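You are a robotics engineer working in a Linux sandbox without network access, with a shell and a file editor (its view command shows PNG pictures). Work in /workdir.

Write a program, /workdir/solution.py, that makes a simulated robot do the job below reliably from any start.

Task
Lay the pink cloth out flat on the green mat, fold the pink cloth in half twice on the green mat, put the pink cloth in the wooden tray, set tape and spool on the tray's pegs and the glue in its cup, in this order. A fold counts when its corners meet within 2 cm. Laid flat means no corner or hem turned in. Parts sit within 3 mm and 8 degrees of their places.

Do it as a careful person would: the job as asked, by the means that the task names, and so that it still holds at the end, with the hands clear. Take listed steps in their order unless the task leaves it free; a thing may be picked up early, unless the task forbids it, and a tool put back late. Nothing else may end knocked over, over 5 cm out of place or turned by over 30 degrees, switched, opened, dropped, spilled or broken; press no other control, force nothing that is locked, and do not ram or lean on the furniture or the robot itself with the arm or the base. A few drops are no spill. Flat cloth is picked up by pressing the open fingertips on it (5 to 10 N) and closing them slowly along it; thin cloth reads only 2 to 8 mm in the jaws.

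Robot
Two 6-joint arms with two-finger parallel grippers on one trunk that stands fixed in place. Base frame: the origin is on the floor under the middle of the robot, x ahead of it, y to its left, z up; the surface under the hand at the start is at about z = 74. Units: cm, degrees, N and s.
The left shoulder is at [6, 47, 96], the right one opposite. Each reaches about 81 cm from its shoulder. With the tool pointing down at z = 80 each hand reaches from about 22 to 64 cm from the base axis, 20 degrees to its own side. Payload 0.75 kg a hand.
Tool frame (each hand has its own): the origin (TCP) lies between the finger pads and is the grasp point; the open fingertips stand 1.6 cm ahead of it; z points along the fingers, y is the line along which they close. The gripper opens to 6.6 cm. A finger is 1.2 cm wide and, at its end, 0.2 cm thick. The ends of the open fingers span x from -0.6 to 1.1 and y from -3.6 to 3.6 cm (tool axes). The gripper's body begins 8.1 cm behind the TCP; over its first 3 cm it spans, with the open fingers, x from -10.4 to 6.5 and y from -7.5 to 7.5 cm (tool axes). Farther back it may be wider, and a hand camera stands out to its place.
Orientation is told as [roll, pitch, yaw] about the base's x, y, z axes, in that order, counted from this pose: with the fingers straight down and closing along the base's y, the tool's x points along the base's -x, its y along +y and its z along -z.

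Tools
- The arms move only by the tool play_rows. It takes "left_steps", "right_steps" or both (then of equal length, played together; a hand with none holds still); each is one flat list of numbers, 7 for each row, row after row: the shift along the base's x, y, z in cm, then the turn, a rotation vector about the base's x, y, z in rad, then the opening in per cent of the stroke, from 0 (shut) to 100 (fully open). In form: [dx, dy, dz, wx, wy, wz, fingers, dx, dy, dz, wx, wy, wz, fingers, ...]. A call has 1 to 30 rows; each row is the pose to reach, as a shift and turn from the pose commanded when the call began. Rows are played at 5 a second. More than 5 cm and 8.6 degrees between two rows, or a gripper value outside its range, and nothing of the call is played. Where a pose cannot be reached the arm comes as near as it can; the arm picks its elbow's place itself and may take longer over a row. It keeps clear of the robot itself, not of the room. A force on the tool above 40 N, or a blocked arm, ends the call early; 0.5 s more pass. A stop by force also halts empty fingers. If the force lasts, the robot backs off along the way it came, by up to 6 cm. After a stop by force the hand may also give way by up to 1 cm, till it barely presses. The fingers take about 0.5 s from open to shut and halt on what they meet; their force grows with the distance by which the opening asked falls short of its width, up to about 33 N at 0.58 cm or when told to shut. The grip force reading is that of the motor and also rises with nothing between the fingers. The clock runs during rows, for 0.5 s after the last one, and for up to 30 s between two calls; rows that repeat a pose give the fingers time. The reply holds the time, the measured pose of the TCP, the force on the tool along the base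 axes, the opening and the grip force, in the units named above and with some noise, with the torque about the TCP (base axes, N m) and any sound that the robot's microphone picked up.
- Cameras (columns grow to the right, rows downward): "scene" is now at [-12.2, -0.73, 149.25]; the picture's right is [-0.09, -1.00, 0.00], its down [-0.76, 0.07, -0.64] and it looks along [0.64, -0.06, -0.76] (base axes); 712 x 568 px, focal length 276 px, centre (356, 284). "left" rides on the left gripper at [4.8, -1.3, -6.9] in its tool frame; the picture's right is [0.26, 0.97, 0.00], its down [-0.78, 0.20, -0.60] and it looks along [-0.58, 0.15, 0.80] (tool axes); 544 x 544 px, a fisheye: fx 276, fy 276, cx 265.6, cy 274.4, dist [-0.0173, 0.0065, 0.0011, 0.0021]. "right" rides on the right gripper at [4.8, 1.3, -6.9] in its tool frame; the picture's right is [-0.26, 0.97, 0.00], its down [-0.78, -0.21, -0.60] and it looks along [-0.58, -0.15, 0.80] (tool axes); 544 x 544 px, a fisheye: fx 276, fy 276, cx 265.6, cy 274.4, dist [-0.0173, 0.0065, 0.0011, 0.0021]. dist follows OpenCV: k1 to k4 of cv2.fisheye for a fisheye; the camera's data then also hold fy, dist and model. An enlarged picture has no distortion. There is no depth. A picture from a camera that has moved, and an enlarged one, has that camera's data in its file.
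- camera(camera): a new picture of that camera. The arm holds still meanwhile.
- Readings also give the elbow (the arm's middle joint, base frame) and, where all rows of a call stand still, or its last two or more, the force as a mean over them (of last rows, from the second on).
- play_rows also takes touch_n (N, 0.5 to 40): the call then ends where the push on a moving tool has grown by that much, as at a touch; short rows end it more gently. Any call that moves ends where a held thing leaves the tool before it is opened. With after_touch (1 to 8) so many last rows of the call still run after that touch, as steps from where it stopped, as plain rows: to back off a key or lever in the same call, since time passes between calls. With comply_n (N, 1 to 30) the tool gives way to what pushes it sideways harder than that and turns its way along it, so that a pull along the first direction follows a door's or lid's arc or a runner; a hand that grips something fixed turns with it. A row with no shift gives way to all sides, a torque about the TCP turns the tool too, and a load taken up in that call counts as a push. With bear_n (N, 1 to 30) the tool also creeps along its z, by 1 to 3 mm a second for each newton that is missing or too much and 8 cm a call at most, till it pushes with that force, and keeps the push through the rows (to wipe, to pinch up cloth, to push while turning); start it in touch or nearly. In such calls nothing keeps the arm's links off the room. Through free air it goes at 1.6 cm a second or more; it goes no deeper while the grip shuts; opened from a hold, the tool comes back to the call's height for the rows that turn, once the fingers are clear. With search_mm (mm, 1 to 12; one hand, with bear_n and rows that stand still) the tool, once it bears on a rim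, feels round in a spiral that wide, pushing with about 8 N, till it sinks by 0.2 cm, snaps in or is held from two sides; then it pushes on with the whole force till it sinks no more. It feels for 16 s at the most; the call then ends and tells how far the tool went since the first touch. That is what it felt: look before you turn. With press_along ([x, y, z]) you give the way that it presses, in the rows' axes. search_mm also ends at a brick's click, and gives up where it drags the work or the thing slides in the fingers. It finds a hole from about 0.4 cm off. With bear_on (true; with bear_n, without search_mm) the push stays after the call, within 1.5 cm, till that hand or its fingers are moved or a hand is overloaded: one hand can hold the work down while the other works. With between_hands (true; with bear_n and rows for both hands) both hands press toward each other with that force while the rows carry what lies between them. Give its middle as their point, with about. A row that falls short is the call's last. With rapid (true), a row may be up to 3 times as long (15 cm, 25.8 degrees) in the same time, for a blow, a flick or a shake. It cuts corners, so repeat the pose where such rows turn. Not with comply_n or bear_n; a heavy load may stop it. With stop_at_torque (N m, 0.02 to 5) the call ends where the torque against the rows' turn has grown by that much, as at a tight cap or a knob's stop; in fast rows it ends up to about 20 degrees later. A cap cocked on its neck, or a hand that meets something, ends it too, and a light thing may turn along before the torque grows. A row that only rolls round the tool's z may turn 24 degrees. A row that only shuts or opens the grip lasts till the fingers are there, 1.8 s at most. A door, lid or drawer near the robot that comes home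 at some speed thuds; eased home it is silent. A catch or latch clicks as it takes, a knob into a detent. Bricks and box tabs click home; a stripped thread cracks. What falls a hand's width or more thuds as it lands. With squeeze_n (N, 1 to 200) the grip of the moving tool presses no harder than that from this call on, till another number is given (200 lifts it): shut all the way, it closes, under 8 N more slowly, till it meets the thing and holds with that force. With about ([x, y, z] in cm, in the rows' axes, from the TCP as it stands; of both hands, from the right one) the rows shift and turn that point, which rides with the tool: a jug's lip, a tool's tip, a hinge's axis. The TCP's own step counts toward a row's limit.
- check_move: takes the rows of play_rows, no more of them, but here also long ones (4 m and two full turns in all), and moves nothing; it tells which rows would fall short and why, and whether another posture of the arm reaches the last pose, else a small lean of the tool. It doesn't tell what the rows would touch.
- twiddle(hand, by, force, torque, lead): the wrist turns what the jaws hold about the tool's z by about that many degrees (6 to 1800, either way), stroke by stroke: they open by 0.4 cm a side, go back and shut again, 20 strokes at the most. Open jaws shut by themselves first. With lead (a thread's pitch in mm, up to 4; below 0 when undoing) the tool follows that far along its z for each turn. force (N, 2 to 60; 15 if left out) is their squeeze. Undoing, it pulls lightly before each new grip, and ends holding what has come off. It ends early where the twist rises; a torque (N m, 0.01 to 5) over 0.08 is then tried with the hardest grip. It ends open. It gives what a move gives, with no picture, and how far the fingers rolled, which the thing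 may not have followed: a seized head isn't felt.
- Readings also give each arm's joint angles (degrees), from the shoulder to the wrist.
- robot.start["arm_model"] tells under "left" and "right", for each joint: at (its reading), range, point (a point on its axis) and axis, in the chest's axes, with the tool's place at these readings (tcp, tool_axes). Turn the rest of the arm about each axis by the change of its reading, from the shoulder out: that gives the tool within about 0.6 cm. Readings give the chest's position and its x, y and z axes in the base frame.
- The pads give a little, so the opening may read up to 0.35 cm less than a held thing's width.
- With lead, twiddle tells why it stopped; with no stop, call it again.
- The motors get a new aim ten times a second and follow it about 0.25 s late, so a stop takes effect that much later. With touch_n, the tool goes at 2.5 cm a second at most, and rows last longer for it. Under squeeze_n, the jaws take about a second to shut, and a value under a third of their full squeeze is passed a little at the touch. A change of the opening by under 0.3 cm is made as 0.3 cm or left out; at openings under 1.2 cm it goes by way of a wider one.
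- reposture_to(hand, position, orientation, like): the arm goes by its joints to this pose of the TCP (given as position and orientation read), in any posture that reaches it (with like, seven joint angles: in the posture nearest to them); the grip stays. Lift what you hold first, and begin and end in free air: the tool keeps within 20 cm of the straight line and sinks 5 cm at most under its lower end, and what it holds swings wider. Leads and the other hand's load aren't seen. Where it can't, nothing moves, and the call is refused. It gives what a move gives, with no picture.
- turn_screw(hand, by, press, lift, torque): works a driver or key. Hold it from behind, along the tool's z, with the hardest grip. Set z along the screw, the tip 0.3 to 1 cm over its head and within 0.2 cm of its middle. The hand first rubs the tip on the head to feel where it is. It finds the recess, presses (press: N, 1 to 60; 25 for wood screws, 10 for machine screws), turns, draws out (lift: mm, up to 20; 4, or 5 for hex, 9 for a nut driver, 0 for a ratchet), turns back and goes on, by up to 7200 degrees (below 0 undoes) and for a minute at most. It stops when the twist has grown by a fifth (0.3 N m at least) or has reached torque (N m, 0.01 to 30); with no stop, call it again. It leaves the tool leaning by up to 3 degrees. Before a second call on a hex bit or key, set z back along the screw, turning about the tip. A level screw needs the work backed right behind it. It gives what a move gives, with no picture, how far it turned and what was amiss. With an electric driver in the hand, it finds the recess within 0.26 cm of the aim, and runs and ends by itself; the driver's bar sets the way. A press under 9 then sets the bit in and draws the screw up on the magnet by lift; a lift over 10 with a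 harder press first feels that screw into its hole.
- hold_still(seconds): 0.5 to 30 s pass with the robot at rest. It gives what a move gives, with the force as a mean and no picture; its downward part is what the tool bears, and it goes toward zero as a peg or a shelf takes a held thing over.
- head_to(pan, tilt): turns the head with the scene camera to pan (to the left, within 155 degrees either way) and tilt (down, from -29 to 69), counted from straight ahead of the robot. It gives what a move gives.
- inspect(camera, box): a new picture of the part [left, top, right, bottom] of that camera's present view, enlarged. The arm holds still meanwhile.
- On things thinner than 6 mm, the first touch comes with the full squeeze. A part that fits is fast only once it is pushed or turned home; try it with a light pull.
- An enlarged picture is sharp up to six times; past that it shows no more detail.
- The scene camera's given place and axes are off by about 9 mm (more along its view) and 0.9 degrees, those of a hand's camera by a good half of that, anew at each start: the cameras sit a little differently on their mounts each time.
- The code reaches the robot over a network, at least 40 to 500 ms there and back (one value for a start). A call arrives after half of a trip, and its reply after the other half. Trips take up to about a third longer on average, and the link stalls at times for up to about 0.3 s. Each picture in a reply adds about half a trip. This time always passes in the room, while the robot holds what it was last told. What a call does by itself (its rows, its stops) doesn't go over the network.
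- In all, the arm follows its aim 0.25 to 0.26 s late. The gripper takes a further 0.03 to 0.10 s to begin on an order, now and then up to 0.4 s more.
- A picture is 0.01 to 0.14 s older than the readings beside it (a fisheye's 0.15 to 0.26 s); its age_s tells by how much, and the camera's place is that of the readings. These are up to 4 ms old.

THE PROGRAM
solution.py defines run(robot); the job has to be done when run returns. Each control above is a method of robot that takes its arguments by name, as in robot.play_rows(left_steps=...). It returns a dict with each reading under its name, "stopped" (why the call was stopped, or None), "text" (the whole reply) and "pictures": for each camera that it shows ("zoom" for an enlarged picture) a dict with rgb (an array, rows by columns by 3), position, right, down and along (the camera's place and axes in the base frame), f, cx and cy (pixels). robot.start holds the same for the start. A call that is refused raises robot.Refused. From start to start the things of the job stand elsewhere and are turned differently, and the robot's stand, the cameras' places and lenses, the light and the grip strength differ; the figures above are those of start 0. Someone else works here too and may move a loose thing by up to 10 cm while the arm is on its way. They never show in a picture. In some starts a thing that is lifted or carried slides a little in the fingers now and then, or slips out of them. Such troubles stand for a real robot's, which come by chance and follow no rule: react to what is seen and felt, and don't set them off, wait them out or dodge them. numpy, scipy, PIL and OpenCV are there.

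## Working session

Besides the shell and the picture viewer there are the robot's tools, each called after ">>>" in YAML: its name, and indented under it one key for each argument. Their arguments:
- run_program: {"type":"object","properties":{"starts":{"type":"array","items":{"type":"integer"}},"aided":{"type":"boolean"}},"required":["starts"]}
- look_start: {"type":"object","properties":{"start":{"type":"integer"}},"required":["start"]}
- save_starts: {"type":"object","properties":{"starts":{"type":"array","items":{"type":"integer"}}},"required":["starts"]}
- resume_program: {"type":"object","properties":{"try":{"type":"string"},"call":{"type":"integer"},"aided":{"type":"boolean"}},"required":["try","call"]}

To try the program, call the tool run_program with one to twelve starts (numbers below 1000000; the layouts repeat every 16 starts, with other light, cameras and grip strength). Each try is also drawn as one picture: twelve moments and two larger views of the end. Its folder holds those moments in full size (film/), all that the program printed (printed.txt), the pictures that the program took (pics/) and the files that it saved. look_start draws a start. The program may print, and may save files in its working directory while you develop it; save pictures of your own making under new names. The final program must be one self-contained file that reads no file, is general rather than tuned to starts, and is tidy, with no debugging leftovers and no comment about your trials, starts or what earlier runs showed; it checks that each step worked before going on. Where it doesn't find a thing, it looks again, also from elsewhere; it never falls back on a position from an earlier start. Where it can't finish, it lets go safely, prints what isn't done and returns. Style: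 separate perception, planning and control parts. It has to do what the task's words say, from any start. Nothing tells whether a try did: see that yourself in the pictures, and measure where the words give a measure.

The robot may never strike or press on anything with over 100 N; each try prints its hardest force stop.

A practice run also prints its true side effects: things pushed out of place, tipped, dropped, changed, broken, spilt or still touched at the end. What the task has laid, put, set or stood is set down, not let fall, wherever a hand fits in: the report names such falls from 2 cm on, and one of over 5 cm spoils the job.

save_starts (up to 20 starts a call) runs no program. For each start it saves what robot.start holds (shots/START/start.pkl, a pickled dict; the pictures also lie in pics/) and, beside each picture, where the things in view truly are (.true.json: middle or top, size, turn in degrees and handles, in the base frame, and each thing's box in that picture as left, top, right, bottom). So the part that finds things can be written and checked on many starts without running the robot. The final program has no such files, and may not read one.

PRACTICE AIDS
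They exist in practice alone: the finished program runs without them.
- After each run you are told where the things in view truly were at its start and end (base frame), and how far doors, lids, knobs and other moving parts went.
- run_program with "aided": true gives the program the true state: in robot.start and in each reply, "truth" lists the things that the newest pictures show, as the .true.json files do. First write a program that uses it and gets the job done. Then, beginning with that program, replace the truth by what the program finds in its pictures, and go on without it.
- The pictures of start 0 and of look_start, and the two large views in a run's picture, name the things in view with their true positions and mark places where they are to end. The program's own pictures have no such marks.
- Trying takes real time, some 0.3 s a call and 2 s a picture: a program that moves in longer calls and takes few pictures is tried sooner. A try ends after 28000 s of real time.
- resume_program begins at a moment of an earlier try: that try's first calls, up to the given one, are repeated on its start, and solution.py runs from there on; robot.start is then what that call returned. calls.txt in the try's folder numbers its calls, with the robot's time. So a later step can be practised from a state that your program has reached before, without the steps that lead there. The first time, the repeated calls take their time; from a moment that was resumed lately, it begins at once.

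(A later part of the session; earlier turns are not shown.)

```bash
cd /workdir; cat src/20_cloth_vision.py src/90_parts.py src/95_job.py src/55_part_plan.py
```

```text
# ======================================================================== perception: cloth

CLOTH_Z = MAT_Z + 0.3


class Corner(NamedTuple):
    xy: np.ndarray
    inward: np.ndarray
    angle: float
    cut: float = 0.0             # how far beyond the outline it lies, where its tip is turned under


def cloth_mask(rgb):
    return cv2.morphologyEx(colour_mask(rgb, (156, 3), 45, 70), cv2.MORPH_OPEN, disc(3))


def wrinkle_map(top):
    """From 0 where the cloth's shade is even to 1 at wrinkles and at the edges of layers; NaN off the cloth."""
    inside = cv2.erode(cloth_mask(top.rgb), disc(7)).astype(np.float32)
    shade = np.log(top.rgb[..., 1:].mean(2, dtype=np.float32) + 10.0)
    shade = cv2.GaussianBlur(shade * inside, (0, 0), 2.0) / np.maximum(cv2.GaussianBlur(inside, (0, 0), 2.0), 1e-3)
    return np.where(inside > 0, np.clip((np.hypot(*np.gradient(shade, top.cell)) - 0.05) / 0.12, 0.0, 1.0), np.nan)


class Outline:
    """The cloth's silhouette on the table, as evenly spaced points, counter-clockwise."""
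    PITCH = 0.2

    def __init__(self, points, top):
        self.top, self.wrinkles = top, None
        if cv2.contourArea(points.astype(np.float32), oriented=True) < 0:
            points = points[::-1]
        loop = np.vstack([points, points[:1]])
        run = np.r_[0.0, np.cumsum(np.linalg.norm(np.diff(loop, axis=0), axis=1))]
        steps = np.arange(0.0, run[-1], self.PITCH)
        self.points = np.c_[np.interp(steps, run, loop[:, 0]), np.interp(steps, run, loop[:, 1])]
        self.area = cv2.contourArea(self.points.astype(np.float32))
        self.middle = cv2.minAreaRect(self.points.astype(np.float32))[0] * np.ones(2)

    def depth(self, xy):
        """How far inside the outline a point lies; below zero outside."""
        return cv2.pointPolygonTest(self.points.astype(np.float32), (float(xy[0]), float(xy[1])), True)

    def roughness(self, points, margin):
        """The share of wrinkled cloth between these points and within a margin round them."""
        if self.wrinkles is None:
            self.wrinkles = wrinkle_map(self.top)
        ring = np.array([margin * toward(angle) for angle in range(0, 360, 45)])
        hull = cv2.convexHull(self.top.to_pixels(np.vstack([point + ring for point in points])).astype(np.int32))
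        values = self.wrinkles[cv2.fillConvexPoly(np.zeros(self.wrinkles.shape, np.uint8), hull, 1) > 0]
        return float(np.nanmean(values)) if np.isfinite(values).any() else 1.0

    def legs(self, length):
        k = int(length / self.PITCH)
        return np.roll(self.points, -k, 0) - self.points, np.roll(self.points, k, 0) - self.points

    def angles(self, length):
        ahead, behind = self.legs(length)
        return np.degrees(np.arctan2(cross2(ahead, behind), (ahead * behind).sum(1))) % 360.0

    def corner_at(self, index):
        ahead = self.legs(3.5)[0][index]
        angle = self.angles(3.5)[index]
        return Corner(self.points[index], toward(bearing(ahead) + angle / 2), angle)

    def corners(self, widest=135.0):
        angles = (self.angles(1.2) + self.angles(2.6)) / 2
        least = np.min([np.roll(angles, k) for k in range(-10, 11)], 0)
        return [self.corner_at(i) for i in np.nonzero((angles == least) & (angles < widest))[0]]

    def blunt_corners(self):
        """Corners whose tip is missing; each is put where its two long edges would meet."""
        polygon = cv2.approxPolyDP(cv2.convexHull(self.points.astype(np.float32)), 0.8, True)[:, 0].astype(float)
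        edges = [(a, b) for a, b in zip(polygon, np.roll(polygon, -1, 0)) if norm(b - a) > 11.0]
        corners = []
        for (before, end), (start, after) in zip(edges, edges[1:] + edges[:1]):
            ahead, behind = unit(after - start), unit(before - end)
            xy = crossing((start, ahead), (end, behind), end)
            if 1.0 < -self.depth(xy) < 5.5 and cross2(ahead, behind) > 0.85:
                corners.append(Corner(xy, unit(ahead + behind), math.degrees(math.acos(ahead @ behind)), -self.depth(xy)))
        return corners

    def farthest(self, score):
        """The corner at the point with the highest score."""
        return self.corner_at(int(np.argmax(score(self.points))))

    def overhang(self, xy, back, outward):
        """How far a held corner stands out from the fingertips at this point, backward and outward; None if unseen."""
        behind, beside = ((self.points - xy) @ np.array([back, outward]).T).T
        hem = (behind > 0.0) & (behind < 7.0) & (np.abs(beside + 0.2) < 0.7)
        corner = (behind > 0.0) & (behind < 7.0) & (np.abs(beside) < 4.5)
        return np.array([behind[hem].max(), beside[corner].max()]) if hem.any() else None

    def holds(self, other, margin):
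        """Whether nearly all of another outline lies within this one, but for a margin."""
        return np.mean([self.depth(point) < -margin for point in other.points[::5]]) < 0.15


def find_cloth(view, centre, half, z=CLOTH_Z):
    top = TopView(view, centre, half, z)
    contour = largest_contour(cloth_mask(top.rgb))
    if contour is None or cv2.contourArea(contour) * top.cell ** 2 < 40.0:
        return None
    return Outline(top.to_base(cv2.approxPolyDP(contour, 1.0, True)[:, 0]), top)


class Hem(NamedTuple):
    """Two corners that look like the ends of one hem; the cloth lies to the left of the way between them."""
    first: Corner
    second: Corner
    doubt: float


def find_hems(outline):
    hems = []
    for first, second in itertools.permutations(outline.corners() + outline.blunt_corners(), 2):
        chord = second.xy - first.xy
        outside = cross2(outline.points - first.xy, unit(chord)).max()
        slants = (wrap(bearing(first.inward) - bearing(chord) - 45.0),
                  wrap(bearing(second.inward) - bearing(chord) - 135.0))
        inside = -outline.depth(first.xy + chord / 2)
        if CLOTH - 11.0 < norm(chord) < CLOTH + 2.5 and max(outside, inside) < 4.5 and max(np.abs(slants)) < 45.0:
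            doubt = (abs(norm(chord) - CLOTH) + outside + max(inside, 0.0) + sum(np.abs(slants)) / 15.0
                     + sum(abs(corner.angle - 90.0) / 15.0 + 0.8 * corner.cut for corner in (first, second)))
            hems.append(Hem(first, second, doubt))
    return sorted(hems, key=lambda hem: hem.doubt)


def hem_line(hem):
    """A point on a hem near its start, and the hem's direction; the corners themselves may be curled."""
    n = len(hem)
    if n < 40:
        return None
    return np.median(hem[12:min(45, n // 2)], 0), unit(hem[-n // 4:-n // 10].mean(0) - hem[n // 10:n // 4].mean(0))


def crossing(first, second, default):
    if first is None or second is None or abs(cross2(first[1], second[1])) < 0.5:
        return default
    return first[0] + first[1] * cross2(second[0] - first[0], second[1]) / cross2(first[1], second[1])


class Sheet:
    """An outline taken as a rectangle: its corners are far left, near left, near right and far right."""
    DIAGONALS = np.array([[1, 1], [-1, 1], [-1, -1], [1, -1]])

    def __init__(self, outline, frame):
        self.outline = outline
        local = frame.to_local(outline.points)
        ends = np.array([np.argmax(local @ way) for way in self.DIAGONALS])
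        hems = np.split(np.roll(outline.points, -ends[0], 0), (ends[1:] - ends[0]) % len(local))
        self.corners = np.array([crossing(hem_line(hems[k - 1][::-1]), hem_line(hems[k]), outline.points[ends[k]])
                                 for k in range(4)])
        chords = np.roll(self.corners, -1, 0) - self.corners
        self.middles = self.corners + chords / 2                  # left, near, right, far
        self.inwards = np.array([toward(bearing(chord) + 90.0) for chord in chords])
        self.sides = np.linalg.norm(chords, axis=1)
        self.diagonals = np.linalg.norm(self.corners[:2] - self.corners[2:], axis=1)
        self.chamfers = np.array([-outline.depth(corner) for corner in self.corners])
        self.dents = np.array([((hem[15:-15] - middle) @ inward).max(initial=0.0)
                               for hem, middle, inward in zip(hems, self.middles, self.inwards)])
        self.extent = np.abs(local).max()
        self.cover = outline.area / CLOTH ** 2

    def edge_middle(self, k):
        """The point of the outline half way between two corners."""
        offsets = self.outline.points - self.middles[k]
        score = np.abs(cross2(self.inwards[k], offsets)) + 0.1 * np.abs(offsets @ self.inwards[k])
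        return self.middles[k] + self.inwards[k] * (offsets[score.argmin()] @ self.inwards[k])

    def flaw_as_open(self):
        """The worst departure from an open, flat cloth; up to 1 is good."""
        return max((1.0 - self.cover) / 0.05, (CLOTH - self.sides.min()) / 1.3, self.dents.max() / 1.3,
                   (CLOTH * math.sqrt(2) - self.diagonals.min()) / 1.8, self.chamfers.max() / 1.4)

    def flaw_as_folded(self, folds):
        """The worst departure from a cloth folded this often; a layer that misses its mate makes a side longer."""
        long = (self.sides > self.sides.mean()) & (folds == 1)
        excess = self.sides - np.where(long, CLOTH + 0.1, CLOTH / 2 - 0.4)
        return max(excess.max() / 1.0, -excess.min() / 1.8, abs(self.diagonals[0] - self.diagonals[1]) / 2.5,
                   self.dents.max() / 1.5, self.chamfers.max() / 1.8, abs(self.cover * 2 ** folds - 1.0) / 0.09)


# ======================================================================== the job: parts

class Hold(NamedTuple):
    """A held part's foot and axis in the tool's axes, the foot counted from the fingertips."""
    foot: np.ndarray
    axis: np.ndarray


class Setter:
    """Sets the parts on their pegs and in the cup, with the right hand."""
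    SIDE = "right"

    def __init__(self, rig):
        self.rig, self.arm = rig, rig.arms[self.SIDE]

    def is_seated(self, part, foot):
        return foot is not None and norm(self.rig.tray.to_local(foot) - part.seat) < 0.35

    def run(self):
        rig = self.rig
        for _ in range(9):
            try:
                rig.park(self.SIDE)
                rig.survey()
                part = next((part for part in PARTS if not self.is_seated(part, self.find(part))), None)
                if part is None:
                    return
                foot = rig.standing.pop(part)
                self.set(part, foot, rig.room(self.SIDE))
            except Trouble as trouble:
                print("setting:", trouble)
        raise Trouble("not all parts are in their places")

    def find(self, part):
        """A part's foot; one that the scene camera does not show is looked for with the hand's camera."""
        rig = self.rig
        for spot in rig.tray.to_base([[-17.0, 2.0], [-17.0, -17.0], [-17.0, 17.0], [0.0, -15.0]]):
            if part in rig.standing:
                break
            rig.go(self.SIDE, Place(at(spot, TABLE_Z + 18.0), rig.tray.yaw), opening=STROKE, settle=2)
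            rig.spot(rig.hand_view(self.SIDE), part, spot, 16.0)
        if part not in rig.standing:
            raise Trouble(f"the {part.name} is not in view")
        return rig.standing[part]

    def grips(self, part):
        return abs(self.rig.width(self.SIDE) - 2 * part.radius + 0.2) < 0.5

    def set(self, part, foot, room):
        """Takes a part to its seat; if it does not go home there, it is put back where it stood."""
        rig, side = self.rig, self.SIDE
        try:
            hold = self.pick(part, foot, room)
            home = rig.place(side)
            route = room.route(part, home, self.over_seat(part, hold, part.lip + 1.3))
            try:
                rig.go(side, *route[:2], speed=2.0)
                rig.go(side, *route[2:], speed=2.0, settle=2)
                if not any(self.insert(part, hold) for _ in range(3)):
                    raise Trouble(f"the {part.name} does not go home")
            except Trouble:
                if self.grips(part):
                    rig.go(side, rig.place(side).at_height(route[2].p[2]), route[1], route[0], speed=1.5, settle=1)
                    rig.go(side, home, speed=0.6, touch_n=10.0, may_stop=True)
                raise
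        finally:
            rig.fingers([side], max(grasp_opening(part), rig.opening[side]))
            rig.go(side, rig.place(side).moved((part.height - part.grip + 2.0) * UP), speed=1.5, may_stop=True)

    def pick(self, part, expected, room):
        rig, side = self.rig, self.SIDE
        grasp = room.grasp(part, expected)
        above = grasp.at_height(expected[2] + max(part.height, 3.0) + 1.5)
        if part.height > 5.0:
            above = above.moved(at(-3.0 * toward(above.heading), 0.0))
        rig.go(side, above.at_height(TABLE_Z + 15.0), above, opening=STROKE, settle=2)
        foot = refit_part(rig.hand_view(side), part, expected)
        if foot is None:
            raise Trouble(f"the {part.name} is not where it was")
        grasp = grasp._replace(p=foot + part.grip * UP)
        rig.opening[side] = grasp_opening(part)
        rig.home_in({side: grasp.at_height(foot[2] + part.height + 0.5)}, 0.2)
        rig.go(side, grasp, speed=1.0, settle=1)
        rig.fingers([side], 0.0, 0.0, squeeze_n=part.squeeze)
        if not self.grips(part):
            raise Trouble(f"the {part.name} is not in the hand")
        R = rig.pose(side)[1]
        return Hold((foot - rig.tips(side)) @ R * [1, 0, 1], UP @ R * [1, 0, 1])

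    def over_seat(self, part, hold, height):
        """The place at which the held part stands upright, this high over its seat."""
        tilt = math.degrees(math.atan2(-hold.axis[0], -hold.axis[2]))
        place = Place(at(self.rig.tray.to_base(part.seat), TRAY_Z + height), self.rig.tray.yaw, tilt)
        return place.moved(-self.arm.rotation(place) @ hold.foot)

    def sight(self, part, hold):
        """Sees the tray and the held part in one picture; returns how the part is held."""
        rig = self.rig
        view, tips, R = rig.hand_view(self.SIDE), rig.tips(self.SIDE), rig.pose(self.SIDE)[1]
        self.rig.tray = fit_tray(view, self.rig.tray) or self.rig.tray
        foot, axis, share = fit_part(view, part, tips + R @ hold.foot, turn("z", rig.aim[self.SIDE].heading),
                                     (0.2, 0.05, 0.06, 0.003, 0.02))
        if share < 0.35:
            raise Trouble(f"the {part.name} has shifted in the hand")
        return Hold((foot - tips) @ R, axis @ R)

    def height_over_seat(self, hold):
        return (self.rig.tips(self.SIDE) + self.rig.pose(self.SIDE)[1] @ hold.foot)[2] - TRAY_Z

    def insert(self, part, hold):
        """One try at lowering the part onto its seat; after a miss it is over the seat again."""
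        rig, side = self.rig, self.SIDE
        hold = self.sight(part, hold)
        rig.home_in({side: self.over_seat(part, hold, part.lip + 0.3)}, 0.08)
        rig.sink(side, 1.2, touch_n=5.0)
        if self.height_over_seat(hold) > part.lip - 0.55:
            rig.fingers([side], 0.0, 0.0, 0.0, bear_n=6.0, search_mm=3, press_along=DOWNWARD)
        hold = self.sight(part, hold)
        if self.height_over_seat(hold) > part.lip - 0.55:
            rig.go(side, self.over_seat(part, hold, part.lip + 1.0), speed=1.0, settle=2)
            return False
        rig.go(side, self.over_seat(part, hold, 0.0), speed=0.6, settle=1, may_stop=True)
        return True


# ======================================================================== the whole job

def fold_and_stow(rig, todo):
    """Takes the cloth through its steps; where one fails, the cloth is spread out afresh."""
    steps = list(todo)
    for tries, patience in enumerate((1.0, 1.0, 1.1, 1.2, 1.4, 2.0)):
        todo[:] = steps
        Spreader(rig, folded=tries > 0).run()
        todo.pop(0)
        try:
            Folder(rig, patience).run()
            todo.pop(0)
            Stower(rig).run(patience)
            todo.pop(0)
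            return
        except (Spoilt, Trouble) as trouble:
            print("starting over with the cloth:", trouble)
            ClothHands(rig).put_down()
    raise Trouble("the cloth keeps failing")


def run(robot):
    rig = Rig(robot)
    todo = ["lay the cloth out flat", "fold it twice", "put it in the tray", "set tape, spool and glue"]
    try:
        rig.calibrate()
        fold_and_stow(rig, todo)
        Setter(rig).run()
    except (Trouble, robot.Refused) as trouble:
        print(f"gave up ({trouble}); not done: {', '.join(todo)}")
        rig.let_go_safely()


# ======================================================================== planning: parts

class Room:
    """What stands about the mat, for telling how clear of it one arm's hand and its load stay."""
    DECK = (19.3, 83.6)          # the robot's own deck ends at this x, and is this high

    def __init__(self, arm, tray, standing, other_hand):
        self.arm, self.tray = arm, tray
        self.posts = [(foot, part.radius, foot[2] + part.height) for part, foot in standing.items()]
        self.posts += [(tray.to_base(part.seat), radius, TRAY_Z + part.lip) for part, radius in zip(PARTS, (1.2, 0.5, 2.3))]
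        self.posts += [(arm.shoulder, 9.0, arm.shoulder[2]), (other_hand, 8.0, math.inf)]

    def clearance(self, points):
        z = points[:, 2]
        gaps = [np.maximum(np.linalg.norm(points[:, :2] - xy[:2], axis=1) - radius, z - top) for xy, radius, top in self.posts]
        gaps.append(np.maximum(np.abs(self.tray.to_local(points)).max(1) - TRAY_HALF, z - TRAY_RIM_Z))
        gaps.append(np.maximum(points[:, 0] - self.DECK[0], z - self.DECK[1]))
        return float(np.min(gaps))

    def hand_clearance(self, place, opening):
        fingers = [(x * (0.65 + 0.28 * h), side * (opening / 2 + thick * min(0.25 + 0.38 * h, 2.6)), -h)
                   for h in (0.0, 1.2, 2.5, 4.0, 6.0, 8.0) for x in (-1, 0, 1) for side in (-1, 1) for thick in (0, 1)]
        body = [(x, y * half, -9.7) for x, half in ((-10.7, 3.0), (-7.0, 4.0), (-3.0, 7.5), (0.0, 7.5), (3.0, 7.5))
                for y in (-1.0, -0.5, 0.0, 0.5, 1.0)]
        camera = [(x, y, -7.5) for x in (4.0, 6.2) for y in (-3.0, 0.0, 3.0)]
        return self.clearance(place.p + np.array(fingers + body + camera) @ self.arm.rotation(place).T)

    def grasp(self, part, foot):
        """The grasp from above that stays clearest, is little tilted and needs little turning afterwards."""
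        def merit(place):
            clearance = min(self.hand_clearance(place.moved(rise * UP), grasp_opening(part)) for rise in (0.0, 2.0, 4.0))
            return min(clearance, 1.3) - abs(place.tilt) / 60.0 - abs(place.heading - self.tray.yaw) / 200.0

        places = [Place(foot + part.grip * UP, heading, tilt) for heading in range(-105, 106, 15) for tilt in (0, -10, -20)]
        return max(places, key=merit)

    def route(self, part, start, end):
        """Places that take a held part round whatever stands between, staying low for as long as they can."""
        def clearance(path):
            ring = np.array([at(part.radius * toward(a), z - part.grip) for a in range(0, 360, 30) for z in (0.0, part.height)])
            places = [Place(*(np.add(m, u * np.subtract(n, m)) for m, n in zip(a, b)))
                      for a, b in zip([start] + path, path) for u in np.linspace(0.1, 1.0, 10)]
            return min(min(self.clearance(place.p + ring), self.hand_clearance(place, 2 * part.radius)) for place in places)

        way, options = unit((end.p - start.p)[:2]), []
        for level, aside, back in itertools.product((0.0, 1.5, 7.0), (0.0, 4.0, -4.0, 8.0, -8.0), (5.5, 11.0)):
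            via = end._replace(p=at(end.p[:2] - back * way + aside * way[::-1] * [-1, 1], end.p[2] + level))
            for rise in (start.p[2] + 1.3, via.p[2]):
                path = [start.at_height(rise), via._replace(heading=(start.heading + end.heading) / 2), end.moved(level * UP), end]
                options.append((clearance(path[:3]), path))
                if options[-1][0] > 0.8:
                    return path
        return max(options, key=lambda option: option[0])[1]


def grasp_opening(part):
    return min(2 * part.radius + 1.7, STROKE)
```

```bash
cd /workdir; cat src/30_part_vision.py; cat dev/build.sh dev/f1.py dev/r14.py dev/hooks.py dev/last.sh; ls dev
```

```text
# ======================================================================== perception: tray and parts

TRAY_Z = 74.5                    # its floor, and the plate with the pegs and the cup
TRAY_RIM_Z = 76.6
TRAY_HALF = 12.5                 # the tray's frame lies in the middle of its box
TRAY_NEAR = -21.5
UPRIGHT = (0.4, 0.4, 0.01, 0.001, 0.001)     # how a standing part may differ from its guess


class Part(NamedTuple):
    """A round part. Rings are (radius, height over the foot); those on top are seen whole."""
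    name: str
    radius: float
    height: float
    colour: tuple
    painted: tuple               # rings that show the colour
    bare: tuple                  # rings that do not
    rims: tuple                  # rings that show as edges
    flank: tuple                 # radius and heights of the side whose outline shows
    grip: float                  # height of the fingertips over the foot
    squeeze: float
    seat: tuple                  # its place in the tray's frame
    lip: float                   # height of its peg or cup


PARTS = (
    Part("tape", 2.7, 1.6, ((48, 74), 70, 28), ((1.8, 1.6), (2.3, 1.6)), ((1.0, 1.6), (3.3, 1.6)),
         ((1.33, 1.6), (2.7, 1.6), (2.7, 0.0)), (2.7, 0.3, 1.3), 0.35, 20.0, (-17.3, 8.2), 1.85),
    Part("spool", 1.9, 4.0, ((3, 14), 115, 25), ((1.75, 0.6), (1.75, 1.3), (1.75, 2.0)), ((1.3, 4.0), (2.7, 0.0)),
         ((0.52, 4.0), (1.9, 4.0), (1.9, 0.0), (1.75, 0.25)), (1.75, 0.5, 2.8), 0.6, 40.0, (-17.32, 0.0), 3.0),
    Part("glue", 1.7, 9.4, ((104, 122), 110, 35), ((1.7, 2.7), (1.7, 3.4), (1.7, 4.1)), ((1.7, 1.2), (1.7, 5.5)),
         ((1.7, 0.05), (1.7, 2.2), (1.7, 4.6), (0.95, 6.5), (0.22, 9.4)), (1.7, 0.4, 5.6), 3.0, 18.0, (-17.3, -8.0), 1.9),
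)


def nearest_edges(view, image, points, ways, reach):
    """Across each model edge, the picture's strongest edge within reach: its pixel, normal and clarity."""
    pixels = view.pixels(points)
    ways = view.pixels(points + 0.01 * ways) - pixels
    normals = ways[:, ::-1] * [1, -1] / np.maximum(np.linalg.norm(ways, axis=1, keepdims=True), 1e-9)
    steps = np.arange(-reach - 1.0, reach + 1.1, 0.25)
    lines = (pixels[:, None] + steps[:, None] * normals[:, None]).astype(np.float32)
    profiles = cv2.remap(image, lines[..., 0], lines[..., 1], cv2.INTER_CUBIC, borderMode=cv2.BORDER_REPLICATE)
    contrast = np.linalg.norm(profiles[:, 8:] - profiles[:, :-8], axis=2)
    best = (np.sqrt(contrast) * np.exp(-0.3 * (steps[4:-4] / reach) ** 2)).argmax(1)
    clarity = np.clip(contrast.max(1) / (profiles.mean((1, 2)) + 30.0) / 0.15 - 0.3, 0.0, 1.0)
    return pixels + steps[4:-4][best, None] * normals, normals, clarity * view.shows(points)


def fit_edges(view, edges, start, spread, reaches):
    """Moves a model until its edges lie on the picture's.

    edges(x) gives points on the model's edges and the edges' directions. spread is how far each
    parameter is expected to be from start. Returns the parameters and the share of points that fit.
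    """
    image = cv2.GaussianBlur(view.rgb.astype(np.float32), (0, 0), 0.8)
    x = np.array(start, float)
    for reach in reaches:
        targets, normals, weights = nearest_edges(view, image, *edges(x), reach)

        def misfit(x):
            miss = ((view.pixels(edges(x)[0]) - targets) * normals).sum(1) * 3.0 / reach
            return np.r_[weights * np.sign(miss) * np.sqrt(np.log1p(miss ** 2)), (x - start) / spread]

        x = least_squares(misfit, x, x_scale=spread, max_nfev=12).x
    points, ways = edges(x)
    targets, _, weights = nearest_edges(view, image, points, ways, 9)
    fitting = (np.linalg.norm(view.pixels(points) - targets, axis=1) < 2.2) & (weights > 0.2)
    return x, fitting.sum() / max(view.shows(points).sum(), 0.4 * len(points))


def segment(a, b, count):
    return np.linspace(a, b, count), np.tile(unit(np.subtract(b, a)), (count, 1))


def joined(pieces):
    return tuple(np.concatenate(column, -2) for column in zip(*pieces))


def fit_tray(view, tray):
    """The tray's frame from the edges of its plate, or None."""
    ends = [np.array([TRAY_NEAR, side * TRAY_HALF, TRAY_Z]) for side in (1, -1)]
    points, ways = joined([segment(*ends, 50)] + [segment(end, end + [8.0, 0.0, 0.0], 25) for end in ends])

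    def edges(x):
        return points @ turn("z", x[2]).T + at(x, 0.0), ways @ turn("z", x[2]).T

    x, share = fit_edges(view, edges, np.r_[tray.origin, tray.yaw], np.array([1.0, 1.0, 2.0]), (14, 7, 3))
    return Frame(x[:2], x[2]) if share > 0.55 else None


def find_tray(view, centre):
    top = TopView(view, centre, 40.0, TRAY_Z, 0.15)
    contour = largest_contour(cv2.morphologyEx(colour_mask(top.rgb, (13, 28), 50, 70), cv2.MORPH_OPEN, disc(5)))
    if contour is None or cv2.contourArea(contour) * top.cell ** 2 < 200.0:
        return None
    edge = top.to_base(contour[:, 0]).astype(np.float32)
    box = cv2.boxPoints(cv2.minAreaRect(edge))
    axes = Frame(np.zeros(2), wrap(bearing(box[1] - box[0]), 90.0))
    local = axes.to_local(edge)
    left = local[:, 1].max()
    near = np.percentile(local[local[:, 0] < local[:, 0].min() + 4.0, 0], 30)
    rough = Frame(axes.to_base([near - TRAY_NEAR, left - TRAY_HALF]), axes.yaw)
    return fit_tray(view, fit_tray(view, rough) or rough)


def rings_seen(part, rings, eye, count):
    """Points and directions on what an eye sees of these rings; eye is taken from the part's foot."""
    facing = np.arctan2(eye[..., 1], eye[..., 0])[..., None]
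    distance = np.maximum(np.hypot(eye[..., 0], eye[..., 1]), 1e-6)[..., None]
    pieces = []
    for radius, z in rings:
        half = 3.05 if z == part.height else 0.9 * np.arccos(np.minimum(radius / distance, 0.95))
        angles = facing + half * np.linspace(-1.0, 1.0, count)
        out = np.stack([np.cos(angles), np.sin(angles), np.zeros_like(angles)], -1)
        pieces.append((radius * out + z * UP, np.cross(UP, out)))
    return joined(pieces)


def colour_score(view, part, feet):
    """How well the part's colour shows where it would if the part stood at each of these feet, up to 1."""
    mask = colour_mask(view.rgb, *part.colour)

    def share(rings):
        return view.sample(mask, feet[:, None] + rings_seen(part, rings, view.p - feet, 7)[0]).mean(1)

    return share(part.painted) - 1.5 * share(part.bare)


def fit_part(view, part, foot, axes, spread):
    """The foot and the axis of a part from its edges, and the share of them that fit.

    The part may shift along the three axes and lean about the first two, by about spread (cm, rad).
    """
    aslant = norm((view.p - foot)[:2]) > part.radius + 1.2
    rims = [rim for rim in part.rims if aslant or rim[1] > part.height / 2]

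    def pose(x):
        lean = turn_by(axes[:, :2] @ x[3:])
        return foot + axes @ x[:3] + part.grip * (UP - lean @ UP), lean

    def edges(x):
        place, lean = pose(x)
        eye = (view.p - place) @ lean
        radius, low, high = part.flank
        graze = math.degrees(math.acos(min(radius / norm(eye[:2]), 0.95)))
        sides = [radius * toward(bearing(eye) + way * graze) for way in (1, -1) if aslant]
        points, ways = joined([rings_seen(part, rims, eye, 24)] + [segment(at(s, low), at(s, high), 8) for s in sides])
        return place + points @ lean.T, ways @ lean.T

    x, share = fit_edges(view, edges, np.zeros(5), np.array(spread), (12, 7, 4))
    place, lean = pose(x)
    return place, lean @ UP, share


def refit_part(view, part, expected):
    """The foot of an upright part that stands within a centimetre or so of this one, or None."""
    shifts = [np.zeros(3)] + [at(0.8 * toward(angle), 0.0) for angle in range(0, 360, 60)]
    fits = [fit_part(view, part, expected + shift, np.eye(3), UPRIGHT) for shift in shifts]
    foot, _, share = max(fits, key=lambda fit: fit[2])
    return foot if share > 0.35 and norm(foot - expected) < 1.8 else None


def find_part(view, part, centre, half, z=TABLE_Z):
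    """The foot of a part that stands upright at this level within a square, or None."""
    steps = np.arange(-half, half, max(half / 80.0, 0.1))
    feet = np.array([[centre[0] + x, centre[1] + y, z] for x in steps for y in steps])
    scores = colour_score(view, part, feet)
    if scores.max() < 0.5:
        return None
    best = (scores > scores.max() - 0.12) & (np.linalg.norm(feet - feet[scores.argmax()], axis=1) < 1.5)
    foot, _, share = fit_part(view, part, feet[best].mean(0), np.eye(3), UPRIGHT)
    return foot if share > 0.35 else None
#!/bin/bash
cd /workdir; cat src/*.py dev/$1.py dev/harness.py > solution.py; python3 -m py_compile solution.py; python3 -m pyflakes solution.py 2>/dev/null | head
_LIMIT = 620
_ZOOM = True
_HANDPICS = True
_INPICS = False
_VARY = dict(ARCH_BERTH=(5.5, 8.0), ARCH_INSET=(1.5, 2.4), ARCH_WIDTH=(3.4, 2.4), SKIM=(0.1, -0.15))
def run(robot):
    rig = Rig(robot)
    rig.calibrate()
    try:
        for tries in range(3):
            Spreader(rig, tries > 0).run()
            try:
                Folder(rig, 1.0).run()
            except Spoilt as t:
                print("starting over (not really)", t)
                ClothHands(rig).put_down()
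                if "2 folds" not in str(t): continue
            Stower(rig).run(5.0)
            break
    except (SystemError, Spoilt, Trouble) as t:
        print("gave up cloth", repr(t))
        ClothHands(rig).put_down()
    if _S["t"] < _LIMIT:
        try: Setter(rig).run()
        except Trouble as t: print("gave up", t); rig.let_go_safely()
_ZOOM = True
_HANDPICS = True
def run(robot):
    q = open("/workdir/dev/queue").read().strip().split("\n"); open("/workdir/dev/queue", "w").write("\n".join(q[1:]))
    src, cmd = q[0].split(" ", 1)
    rig = _restore(robot, src); print(q[0], _time.strftime("%H:%M:%S"))
    exec(cmd, globals(), dict(rig=rig, F=Folder(rig, 3.0), S=Stower(rig)))
    print(_time.strftime("%H:%M:%S"))

def G(**k): globals().update(k)

def order(w):
    sh = Sheet(w.look(), w.rig.mat); c = _tc()[:, :2]
    if sh.cover > 0.6: _S["order"] = [int(np.argmin(np.linalg.norm(c - p, axis=1))) for p in sh.corners]
    else:
        m = [re.search(r"\[\[.*\]\]", l).group(0) for l in last_flat()]
        c = np.array(eval(m[-1]))[:, :2]; c = c - c.mean(0)
        _S["order"] = [int(np.argmax(c @ w)) for w in Sheet.DIAGONALS]

import re
def last_flat(run="119"):
    L = open("/workdir/runs/%s_start%s/log.txt" % (run, _START)).read().split("\n")
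    k = [i for i, l in enumerate(L) if "flat? True" in l][0]
    return [l for l in L[:k] if " look " in l][-1:]

def fold2(F): order(F); F.attempt(F.fold_again, 1); F.checked(2)
def stow(S):
    order(S); S.turn_packet(Sheet(S.look(), S.rig.mat)); S.rig.survey(); p = Sheet(S.look(), S.rig.mat); p.flaw_as_folded(2)
    S.take_packet(p); S.draw_into(S.rig.tray); S.put_down(); S.is_stowed(3.0)

def arch(F, width=2.4, force=6.0, inset=2.4, berth=5.5, tilt=33.0, wait=0, again=0):
    rig = F.rig; order(F); sheet = Sheet(F.look(), rig.mat)
    grips = [plan_bite(rig.room(side), sheet.outline, near_nook(sheet, side)) for side in SIDES]
    grips = [grip._replace(stand=standing_on(grip.nook.point(berth, inset), bearing(grip.nook.inward), tilt)) for grip in grips]
    F.hover(sheet.outline, {grip.side: grip.stand for grip in grips}, PINCH_WIDTH)
    rig.follow({grip.side: [grip.stand.moved(0.5 * UP)] for grip in grips}, speed=1.2, settle=1)
    rig.gather(SIDES, force, width); _held(rig, "arched", True)
    if width < 2.0: rig.fingers(SIDES, 2.6)
    strokes = {}
    for grip in grips:
        edge = grip.nook.point((rig.tips(grip.side)[:2] - grip.nook.xy) @ grip.nook.along, 0.3)
        strokes[grip.side] = Stroke(grip.blade, edge, grip.nook.inward, rig.level_at(edge))
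    rig.follow({side: [rig.place(side).moved(4.0 * UP), stroke.place(-3.0, 5.0, 0.0)._replace(roll=stroke.blade.roll / 5)] for side, stroke in strokes.items()}, speed=1.5)
    rig.follow({side: [stroke.place(depth, height, BLADE_WIDTH) for depth, height in ((-3.5, 2.5), (-2.0, 0.8))] for side, stroke in strokes.items()}, opening=BLADE_WIDTH, speed=2.0, settle=2)
    _held(rig, "mouth")
    _save("mouth", View(rig.robot.camera(camera="left")["pictures"]["left"]).rgb[20:470, 170:395])
np.set_printoptions(precision=2, suppress=True, linewidth=250)
def _tc():
    t = _truth("pink cloth"); return t and np.array(t["own_corners"]) + at(_S.get("shift", np.zeros(2)), -74.3)
def _g(g): return (g.side, "B%+d/%d" % (g.blade.roll, g.blade.heading) if g.blade else "P", g.stand.p[:2], round(g.stand.heading), round(g.stand.tilt), round(float(g.cost), 1))
_wrap(ClothHands, "take", lambda r, w, o, grips, *a, **k: print("  take", [_g(g) for g in grips], "->", r, [w.rig.width(s) for s in SIDES]))
_wrap(Pair, "stretch", lambda r, p, most: print("   stretched %.1f -> %.1f" % (_S["span"], p.span)), lambda p, most: _S.update(span=p.span))
def _stage(w, *a, _n=""):
    if _S["t"] > globals().get("_LIMIT", 1e9) and _n in ("find_diagonal", "lay_from_end"): raise SystemError("time")
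    print("STAGE", _n, [w.rig.width(s) for s in SIDES])
for _c, _ns in ((Spreader, "find_diagonal trail find_end lay_from_end"), (Folder, "fold_once turn_strip take_crease_end turn_over"), (Stower, "take_packet draw_into fetch"), (Setter, "run")):
    for _n in _ns.split(): _wrap(_c, _n, None, lambda w, *a, _n=_n: _stage(w, _n=_n))
_wrap(globals(), "open_ends", lambda r, o, *a: print("   hems", [(round(wrap(bearing(h.second.xy - h.first.xy) - 90.0)), round(float(h.doubt), 1)) for h in find_hems(o)[:4]]))
def _shape(s): return "cover %.3f sides %s diag %s dents %s cham %s ext %.1f mid %s" % (s.cover, s.sides, s.diagonals, s.dents, s.chamfers, s.extent, s.corners.mean(0))
def _flat_after(r, w, s):
    c = _tc(); x = ""
    if c is not None:
        i = [int(np.argmin(np.linalg.norm(c[:, :2] - p, axis=1))) for p in s.corners]; c = c[i]; _S["order"] = i
        x = "TRUE open %s sides %s z %s err %s" % (_truth("pink cloth")["lies_open"], np.linalg.norm(c - np.roll(c, -1, 0), axis=1).round(1), c[:, 2].round(1), (s.corners - c[:, :2]).round(1).tolist())
    if s.cover > 0.6: print("  flat?", r, "flaw %.2f" % s.flaw_as_open(), _shape(s), x)
_wrap(Spreader, "is_flat", _flat_after)
def _fold_after(r, s, folds):
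    c = _tc(); x = ""
    if c is not None:
        c = c[_S.get("order", [0, 1, 2, 3])]; d = np.linalg.norm(c[:, None] - c, axis=2)
        x = "TRUE gap %.1f" % (np.sort(d, 1)[:, 1].max() if folds == 1 else d.max()) + " far-near L %s R %s" % ((c[0] - c[1]).round(1), (c[3] - c[2]).round(1)) + (" L-R %s" % ((c[0] + c[1] - c[2] - c[3]) / 2).round(1) if folds == 2 else "")
    print("  folded?", folds, "flaw %.2f rough %.2f" % (r, s.outline.roughness(s.corners + 2.5 * np.array([unit(s.corners.mean(0) - c) for c in s.corners]), 0.1)), _shape(s), x)
_wrap(Sheet, "flaw_as_folded", _fold_after)
def _zoom(w, *a):
    if not globals().get("_ZOOM"): return
    o = find_cloth(w.rig.table_view(np.array([47.0, -12.0]), (25.0, 45.0)), np.array([47.0, -12.0]), 36.0)
    if o: _save("zoom", w.rig.table_view(o.middle, np.ptp(o.points, axis=0) / 2 + 2.0, 1.0).rgb)
for _c, _n in ((Folder, "turn_over"),): _wrap(_c, _n, lambda r, w, *a: _zoom(w))
_wrap(Stower, "is_stowed", lambda r, w, *a: print("STOWED", r))
_PN = {'tape': 'narrow green tape roll', 'spool': 'copper wire spool', 'glue': 'small white glue bottle'}
def _show_part(view, part, foot, axis, text):
    t = _truth(_PN[part.name]); im = view.rgb.copy(); lean = Rotation.align_vectors([axis], [UP])[0].as_matrix()
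    for u in view.pixels(foot + rings_seen(part, part.rims, (view.p - foot) @ lean, 24)[0] @ lean.T): cv2.circle(im, u.round().astype(int).tolist(), 1, (255, 0, 255), -1)
    if _S.get("tray"):
        for u in view.pixels(np.array([at(_S["tray"].to_base(p), TRAY_Z) for p in [(TRAY_NEAR, y) for y in range(-12, 13)] + [(x, y) for x in range(-21, -12) for y in (-12.5, 12.5)]])): cv2.circle(im, u.round().astype(int).tolist(), 1, (0, 255, 255), -1)
    print("   fit", part.name, _save(part.name, im), text, "axis", np.degrees(axis[:2]), "local", _S.get("tray") and _S["tray"].to_local(foot) - part.seat, "z %.2f" % foot[2], "truth", t and (t["centre"], t["tilt"]))
_wrap(globals(), "fit_part", lambda r, view, part, foot, axes, spread: view.lens is not None and spread is not UPRIGHT and _show_part(view, part, r[0], r[1], "moved %s share %.2f" % (r[0] - foot, r[2])))
_wrap(globals(), "refit_part", lambda r, view, part, e: _show_part(view, part, e if r is None else r, UP, "refit %s" % (None if r is None else r - e)))
def _tray_after(r, view, tray):
    if r: _S["tray"] = r
    if view.lens is not None: print("   tray", r and (r.origin - tray.origin, round(r.yaw - tray.yaw, 2)))
_wrap(globals(), "fit_tray", _tray_after)
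_wrap(Rig, "survey", lambda r, w: print("SURVEY", w.tray, [(p.name, w.tray.to_local(f) - p.seat, _truth(_PN[p.name]) and (_truth(_PN[p.name])["centre"], _truth(_PN[p.name])["tilt"])) for p, f in w.standing.items()]))
_wrap(Room, "grasp", lambda r, room, part, foot: print("  grasp", part.name, r, "clear %.2f" % room.hand_clearance(r, grasp_opening(part))))
_wrap(Setter, "pick", lambda r, w, *a: print("  picked", w.rig.width("right"), r))
_wrap(Setter, "insert", lambda r, w, *a: print("  inserted", r))
_wrap(Rig, "sink", lambda r, rig, side, *a, **k: print("     sink", r, rig.tips(side) - rig.aim[side].p, rig.reply[side + "_wrist_force"], rig.width(side)))
def _hand_pic(rig, sides, name):
    if not globals().get("_HANDPICS"): return ""
    keep = _S.get("truth")
    names = [_save(name + "_" + s[0], cv2.resize(View(rig.robot.camera(camera=s)["pictures"][s]).rgb[130:490, 90:450], (300, 300), interpolation=cv2.INTER_AREA)) for s in sides]
    _S["truth"] = keep
    return names
def _st(rig, sides): return [(s[0], rig.tips(s), np.array(rig.reply[s + "_wrist_force"])) for s in sides]
import random as _random
_rnd = _random.Random(int(_START) + 1000)
def _vary(w, *a):
    if globals().get("_VARY"):
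        g = globals(); g.update({k: _rnd.choice(v) for k, v in _VARY.items()})
_wrap(ClothHands, "look", None, _vary)
def _low(rig, side):
    p, R = rig.pose(side); return (p + R @ TIPS - R[:, 1] * np.sign(R[2, 1]) * rig.width(side) / 2 - 0.6 * abs(R[2, 0]) * UP) - [0, 0, MAT_Z]
def _slide_in(self, strokes, width, _f=ClothHands.slide_in):
    rig = self.rig; follow = rig.follow; n = [0]
    def spy(*a, **k):
        r = follow(*a, **k); n[0] += 1
        if n[0] == 1: print("     mouth", _st(rig, strokes), [k.inward for k in strokes.values()], _hand_pic(rig, strokes, "mouth"))
        else: print("     slid", r and "stopped", [(s[0], _low(rig, s) - at(k.point(0.7), k.floor - MAT_Z), round(k.slant()), np.array(rig.reply[s + "_wrist_force"])) for s, k in strokes.items()])
        return r
    rig.follow = spy
    try: _f(self, strokes, width)
    finally: del rig.follow
    print("     vary", {k: globals()[k] for k in globals().get("_VARY", {})})
ClothHands.slide_in = _slide_in
_wrap(Rig, "shut", None, lambda rig, *sides: print("     atcorner", [(s[0], _low(rig, s), rig.tips(s) - rig.aim[s].p) for s in sides], _hand_pic(rig, sides, "in") if globals().get("_INPICS") else ""))
_wrap(Rig, "untangle", None, lambda rig, side: print("UNTANGLE", side, rig.reply[side + "_joint angles"], rig.tips(side)))
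_wrap(ClothHands, "scoop", lambda r, w, *a: print("  scooped", w.rig.width("right")))
def _clear_after(r, rig, paths, *a, **k):
    for s in paths:
        if not r and k.get("settle") and norm(rig.tips(s) - paths[s][-1].p) > 2.5: print("     SHORT", s, paths[s][-1].p, rig.tips(s), rig.reply[s + "_joint angles"])
    if "right" in paths and rig.tray is not None:
        room = rig.room("right"); room.posts = room.posts[:-2]
        c = min(room.hand_clearance(p, rig.opening["right"]) for p in paths["right"])
        if c < 0.3: print("     TIGHT %.1f" % c, [p.p for p in paths["right"]][-2:])
_wrap(Rig, "follow", _clear_after)
def _held(rig, text, save=False):
    if "order" not in _S: return
    v = rig.table_view(np.array([46.0, -4.0]), (21.0, 22.0), 14.0)
    c = _tc()
    if c is None: return
    c = c[_S["order"]]; tips = [rig.tips(s) - [0, 0, 74.3] for s in SIDES]
    strip = norm(tips[0] - tips[1]) < 22
    rel = [c[0] - tips[0], c[1] - tips[0]] if strip else [c[1] - tips[0], c[2] - tips[1]]
    far = [c[3], c[2]] if strip else [c[0], c[3]]
    print("  HELD", text, _save(text, v.rgb) if save else "", "corner-tips", *[r.round(1) for r in rel], "tips", *[t.round(1) for t in tips], "far", *[f.round(1) for f in far], [rig.width(s) for s in SIDES])
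_wrap(Folder, "overhangs", lambda r, w, *a: (print("  overhangs", r), _held(w.rig, "shut", True)))
_wrap(LeaningPair, "set_down", lambda r, p, goal, approach: len(approach) < 4 and (_held(p.rig, "down"), _zoom(p)))
_wrap(Outline, "depth", lambda r, o, xy: __import__("sys")._getframe(2).f_code.co_name == "check_layers" and print("  layers depth", r))
_wrap(LeaningPair, "set_down", None, lambda p, goal, approach: len(approach) < 4 and (_held(p.rig, "raised", True), print("   goal", goal, p.heading, p.span)))
_wrap(Stower, "turn_packet", None, lambda w, *a: _stage(w, _n="turn_packet"))
#!/bin/bash
# usage: last.sh N [cols] [width] [pattern]  - logs of the last N runs and a montage of their pictures
cd /workdir; date +%H:%M; n=${1:-1}; rs=$(ls -d runs/* | tail -$n)
for r in $rs; do echo "== $r"; grep -v "   pull \[" $r/log.txt | cut -c1-${W:-250}; done
rm -f /tmp/m.png; f=""; for r in $rs; do f="$f $(ls $r/d*${4:-}*.jpg 2>/dev/null)"; done
python3 dev/mont.py /tmp/m.png ${2:-4} ${3:-400} $f
a1.py
a2.py
a3.py
a4.py
a5.py
a6.py
arch.py
b1.py
brief.py
build.sh
cam.py
e1.py
e2.py
e3.py
e4.py
f1.py
grid.py
h1.py
harness.py
hooks.py
last.sh
lib0.py
load.py
m1.py
mock.py
mont.py
mouths.py
p1.py
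p2.py
queue
r1.py
r10.py
r11.py
r12.py
r13.py
r14.py
r2.py
r3.py
r4.py
r5.py
r6.py
r7.py
r8.py
r9.py
slides.py
src_118
src_119
t1.py
t2.py
t3.py
t4.py
t5.py
t6.py
t7.py
t8.py
t9.py
```

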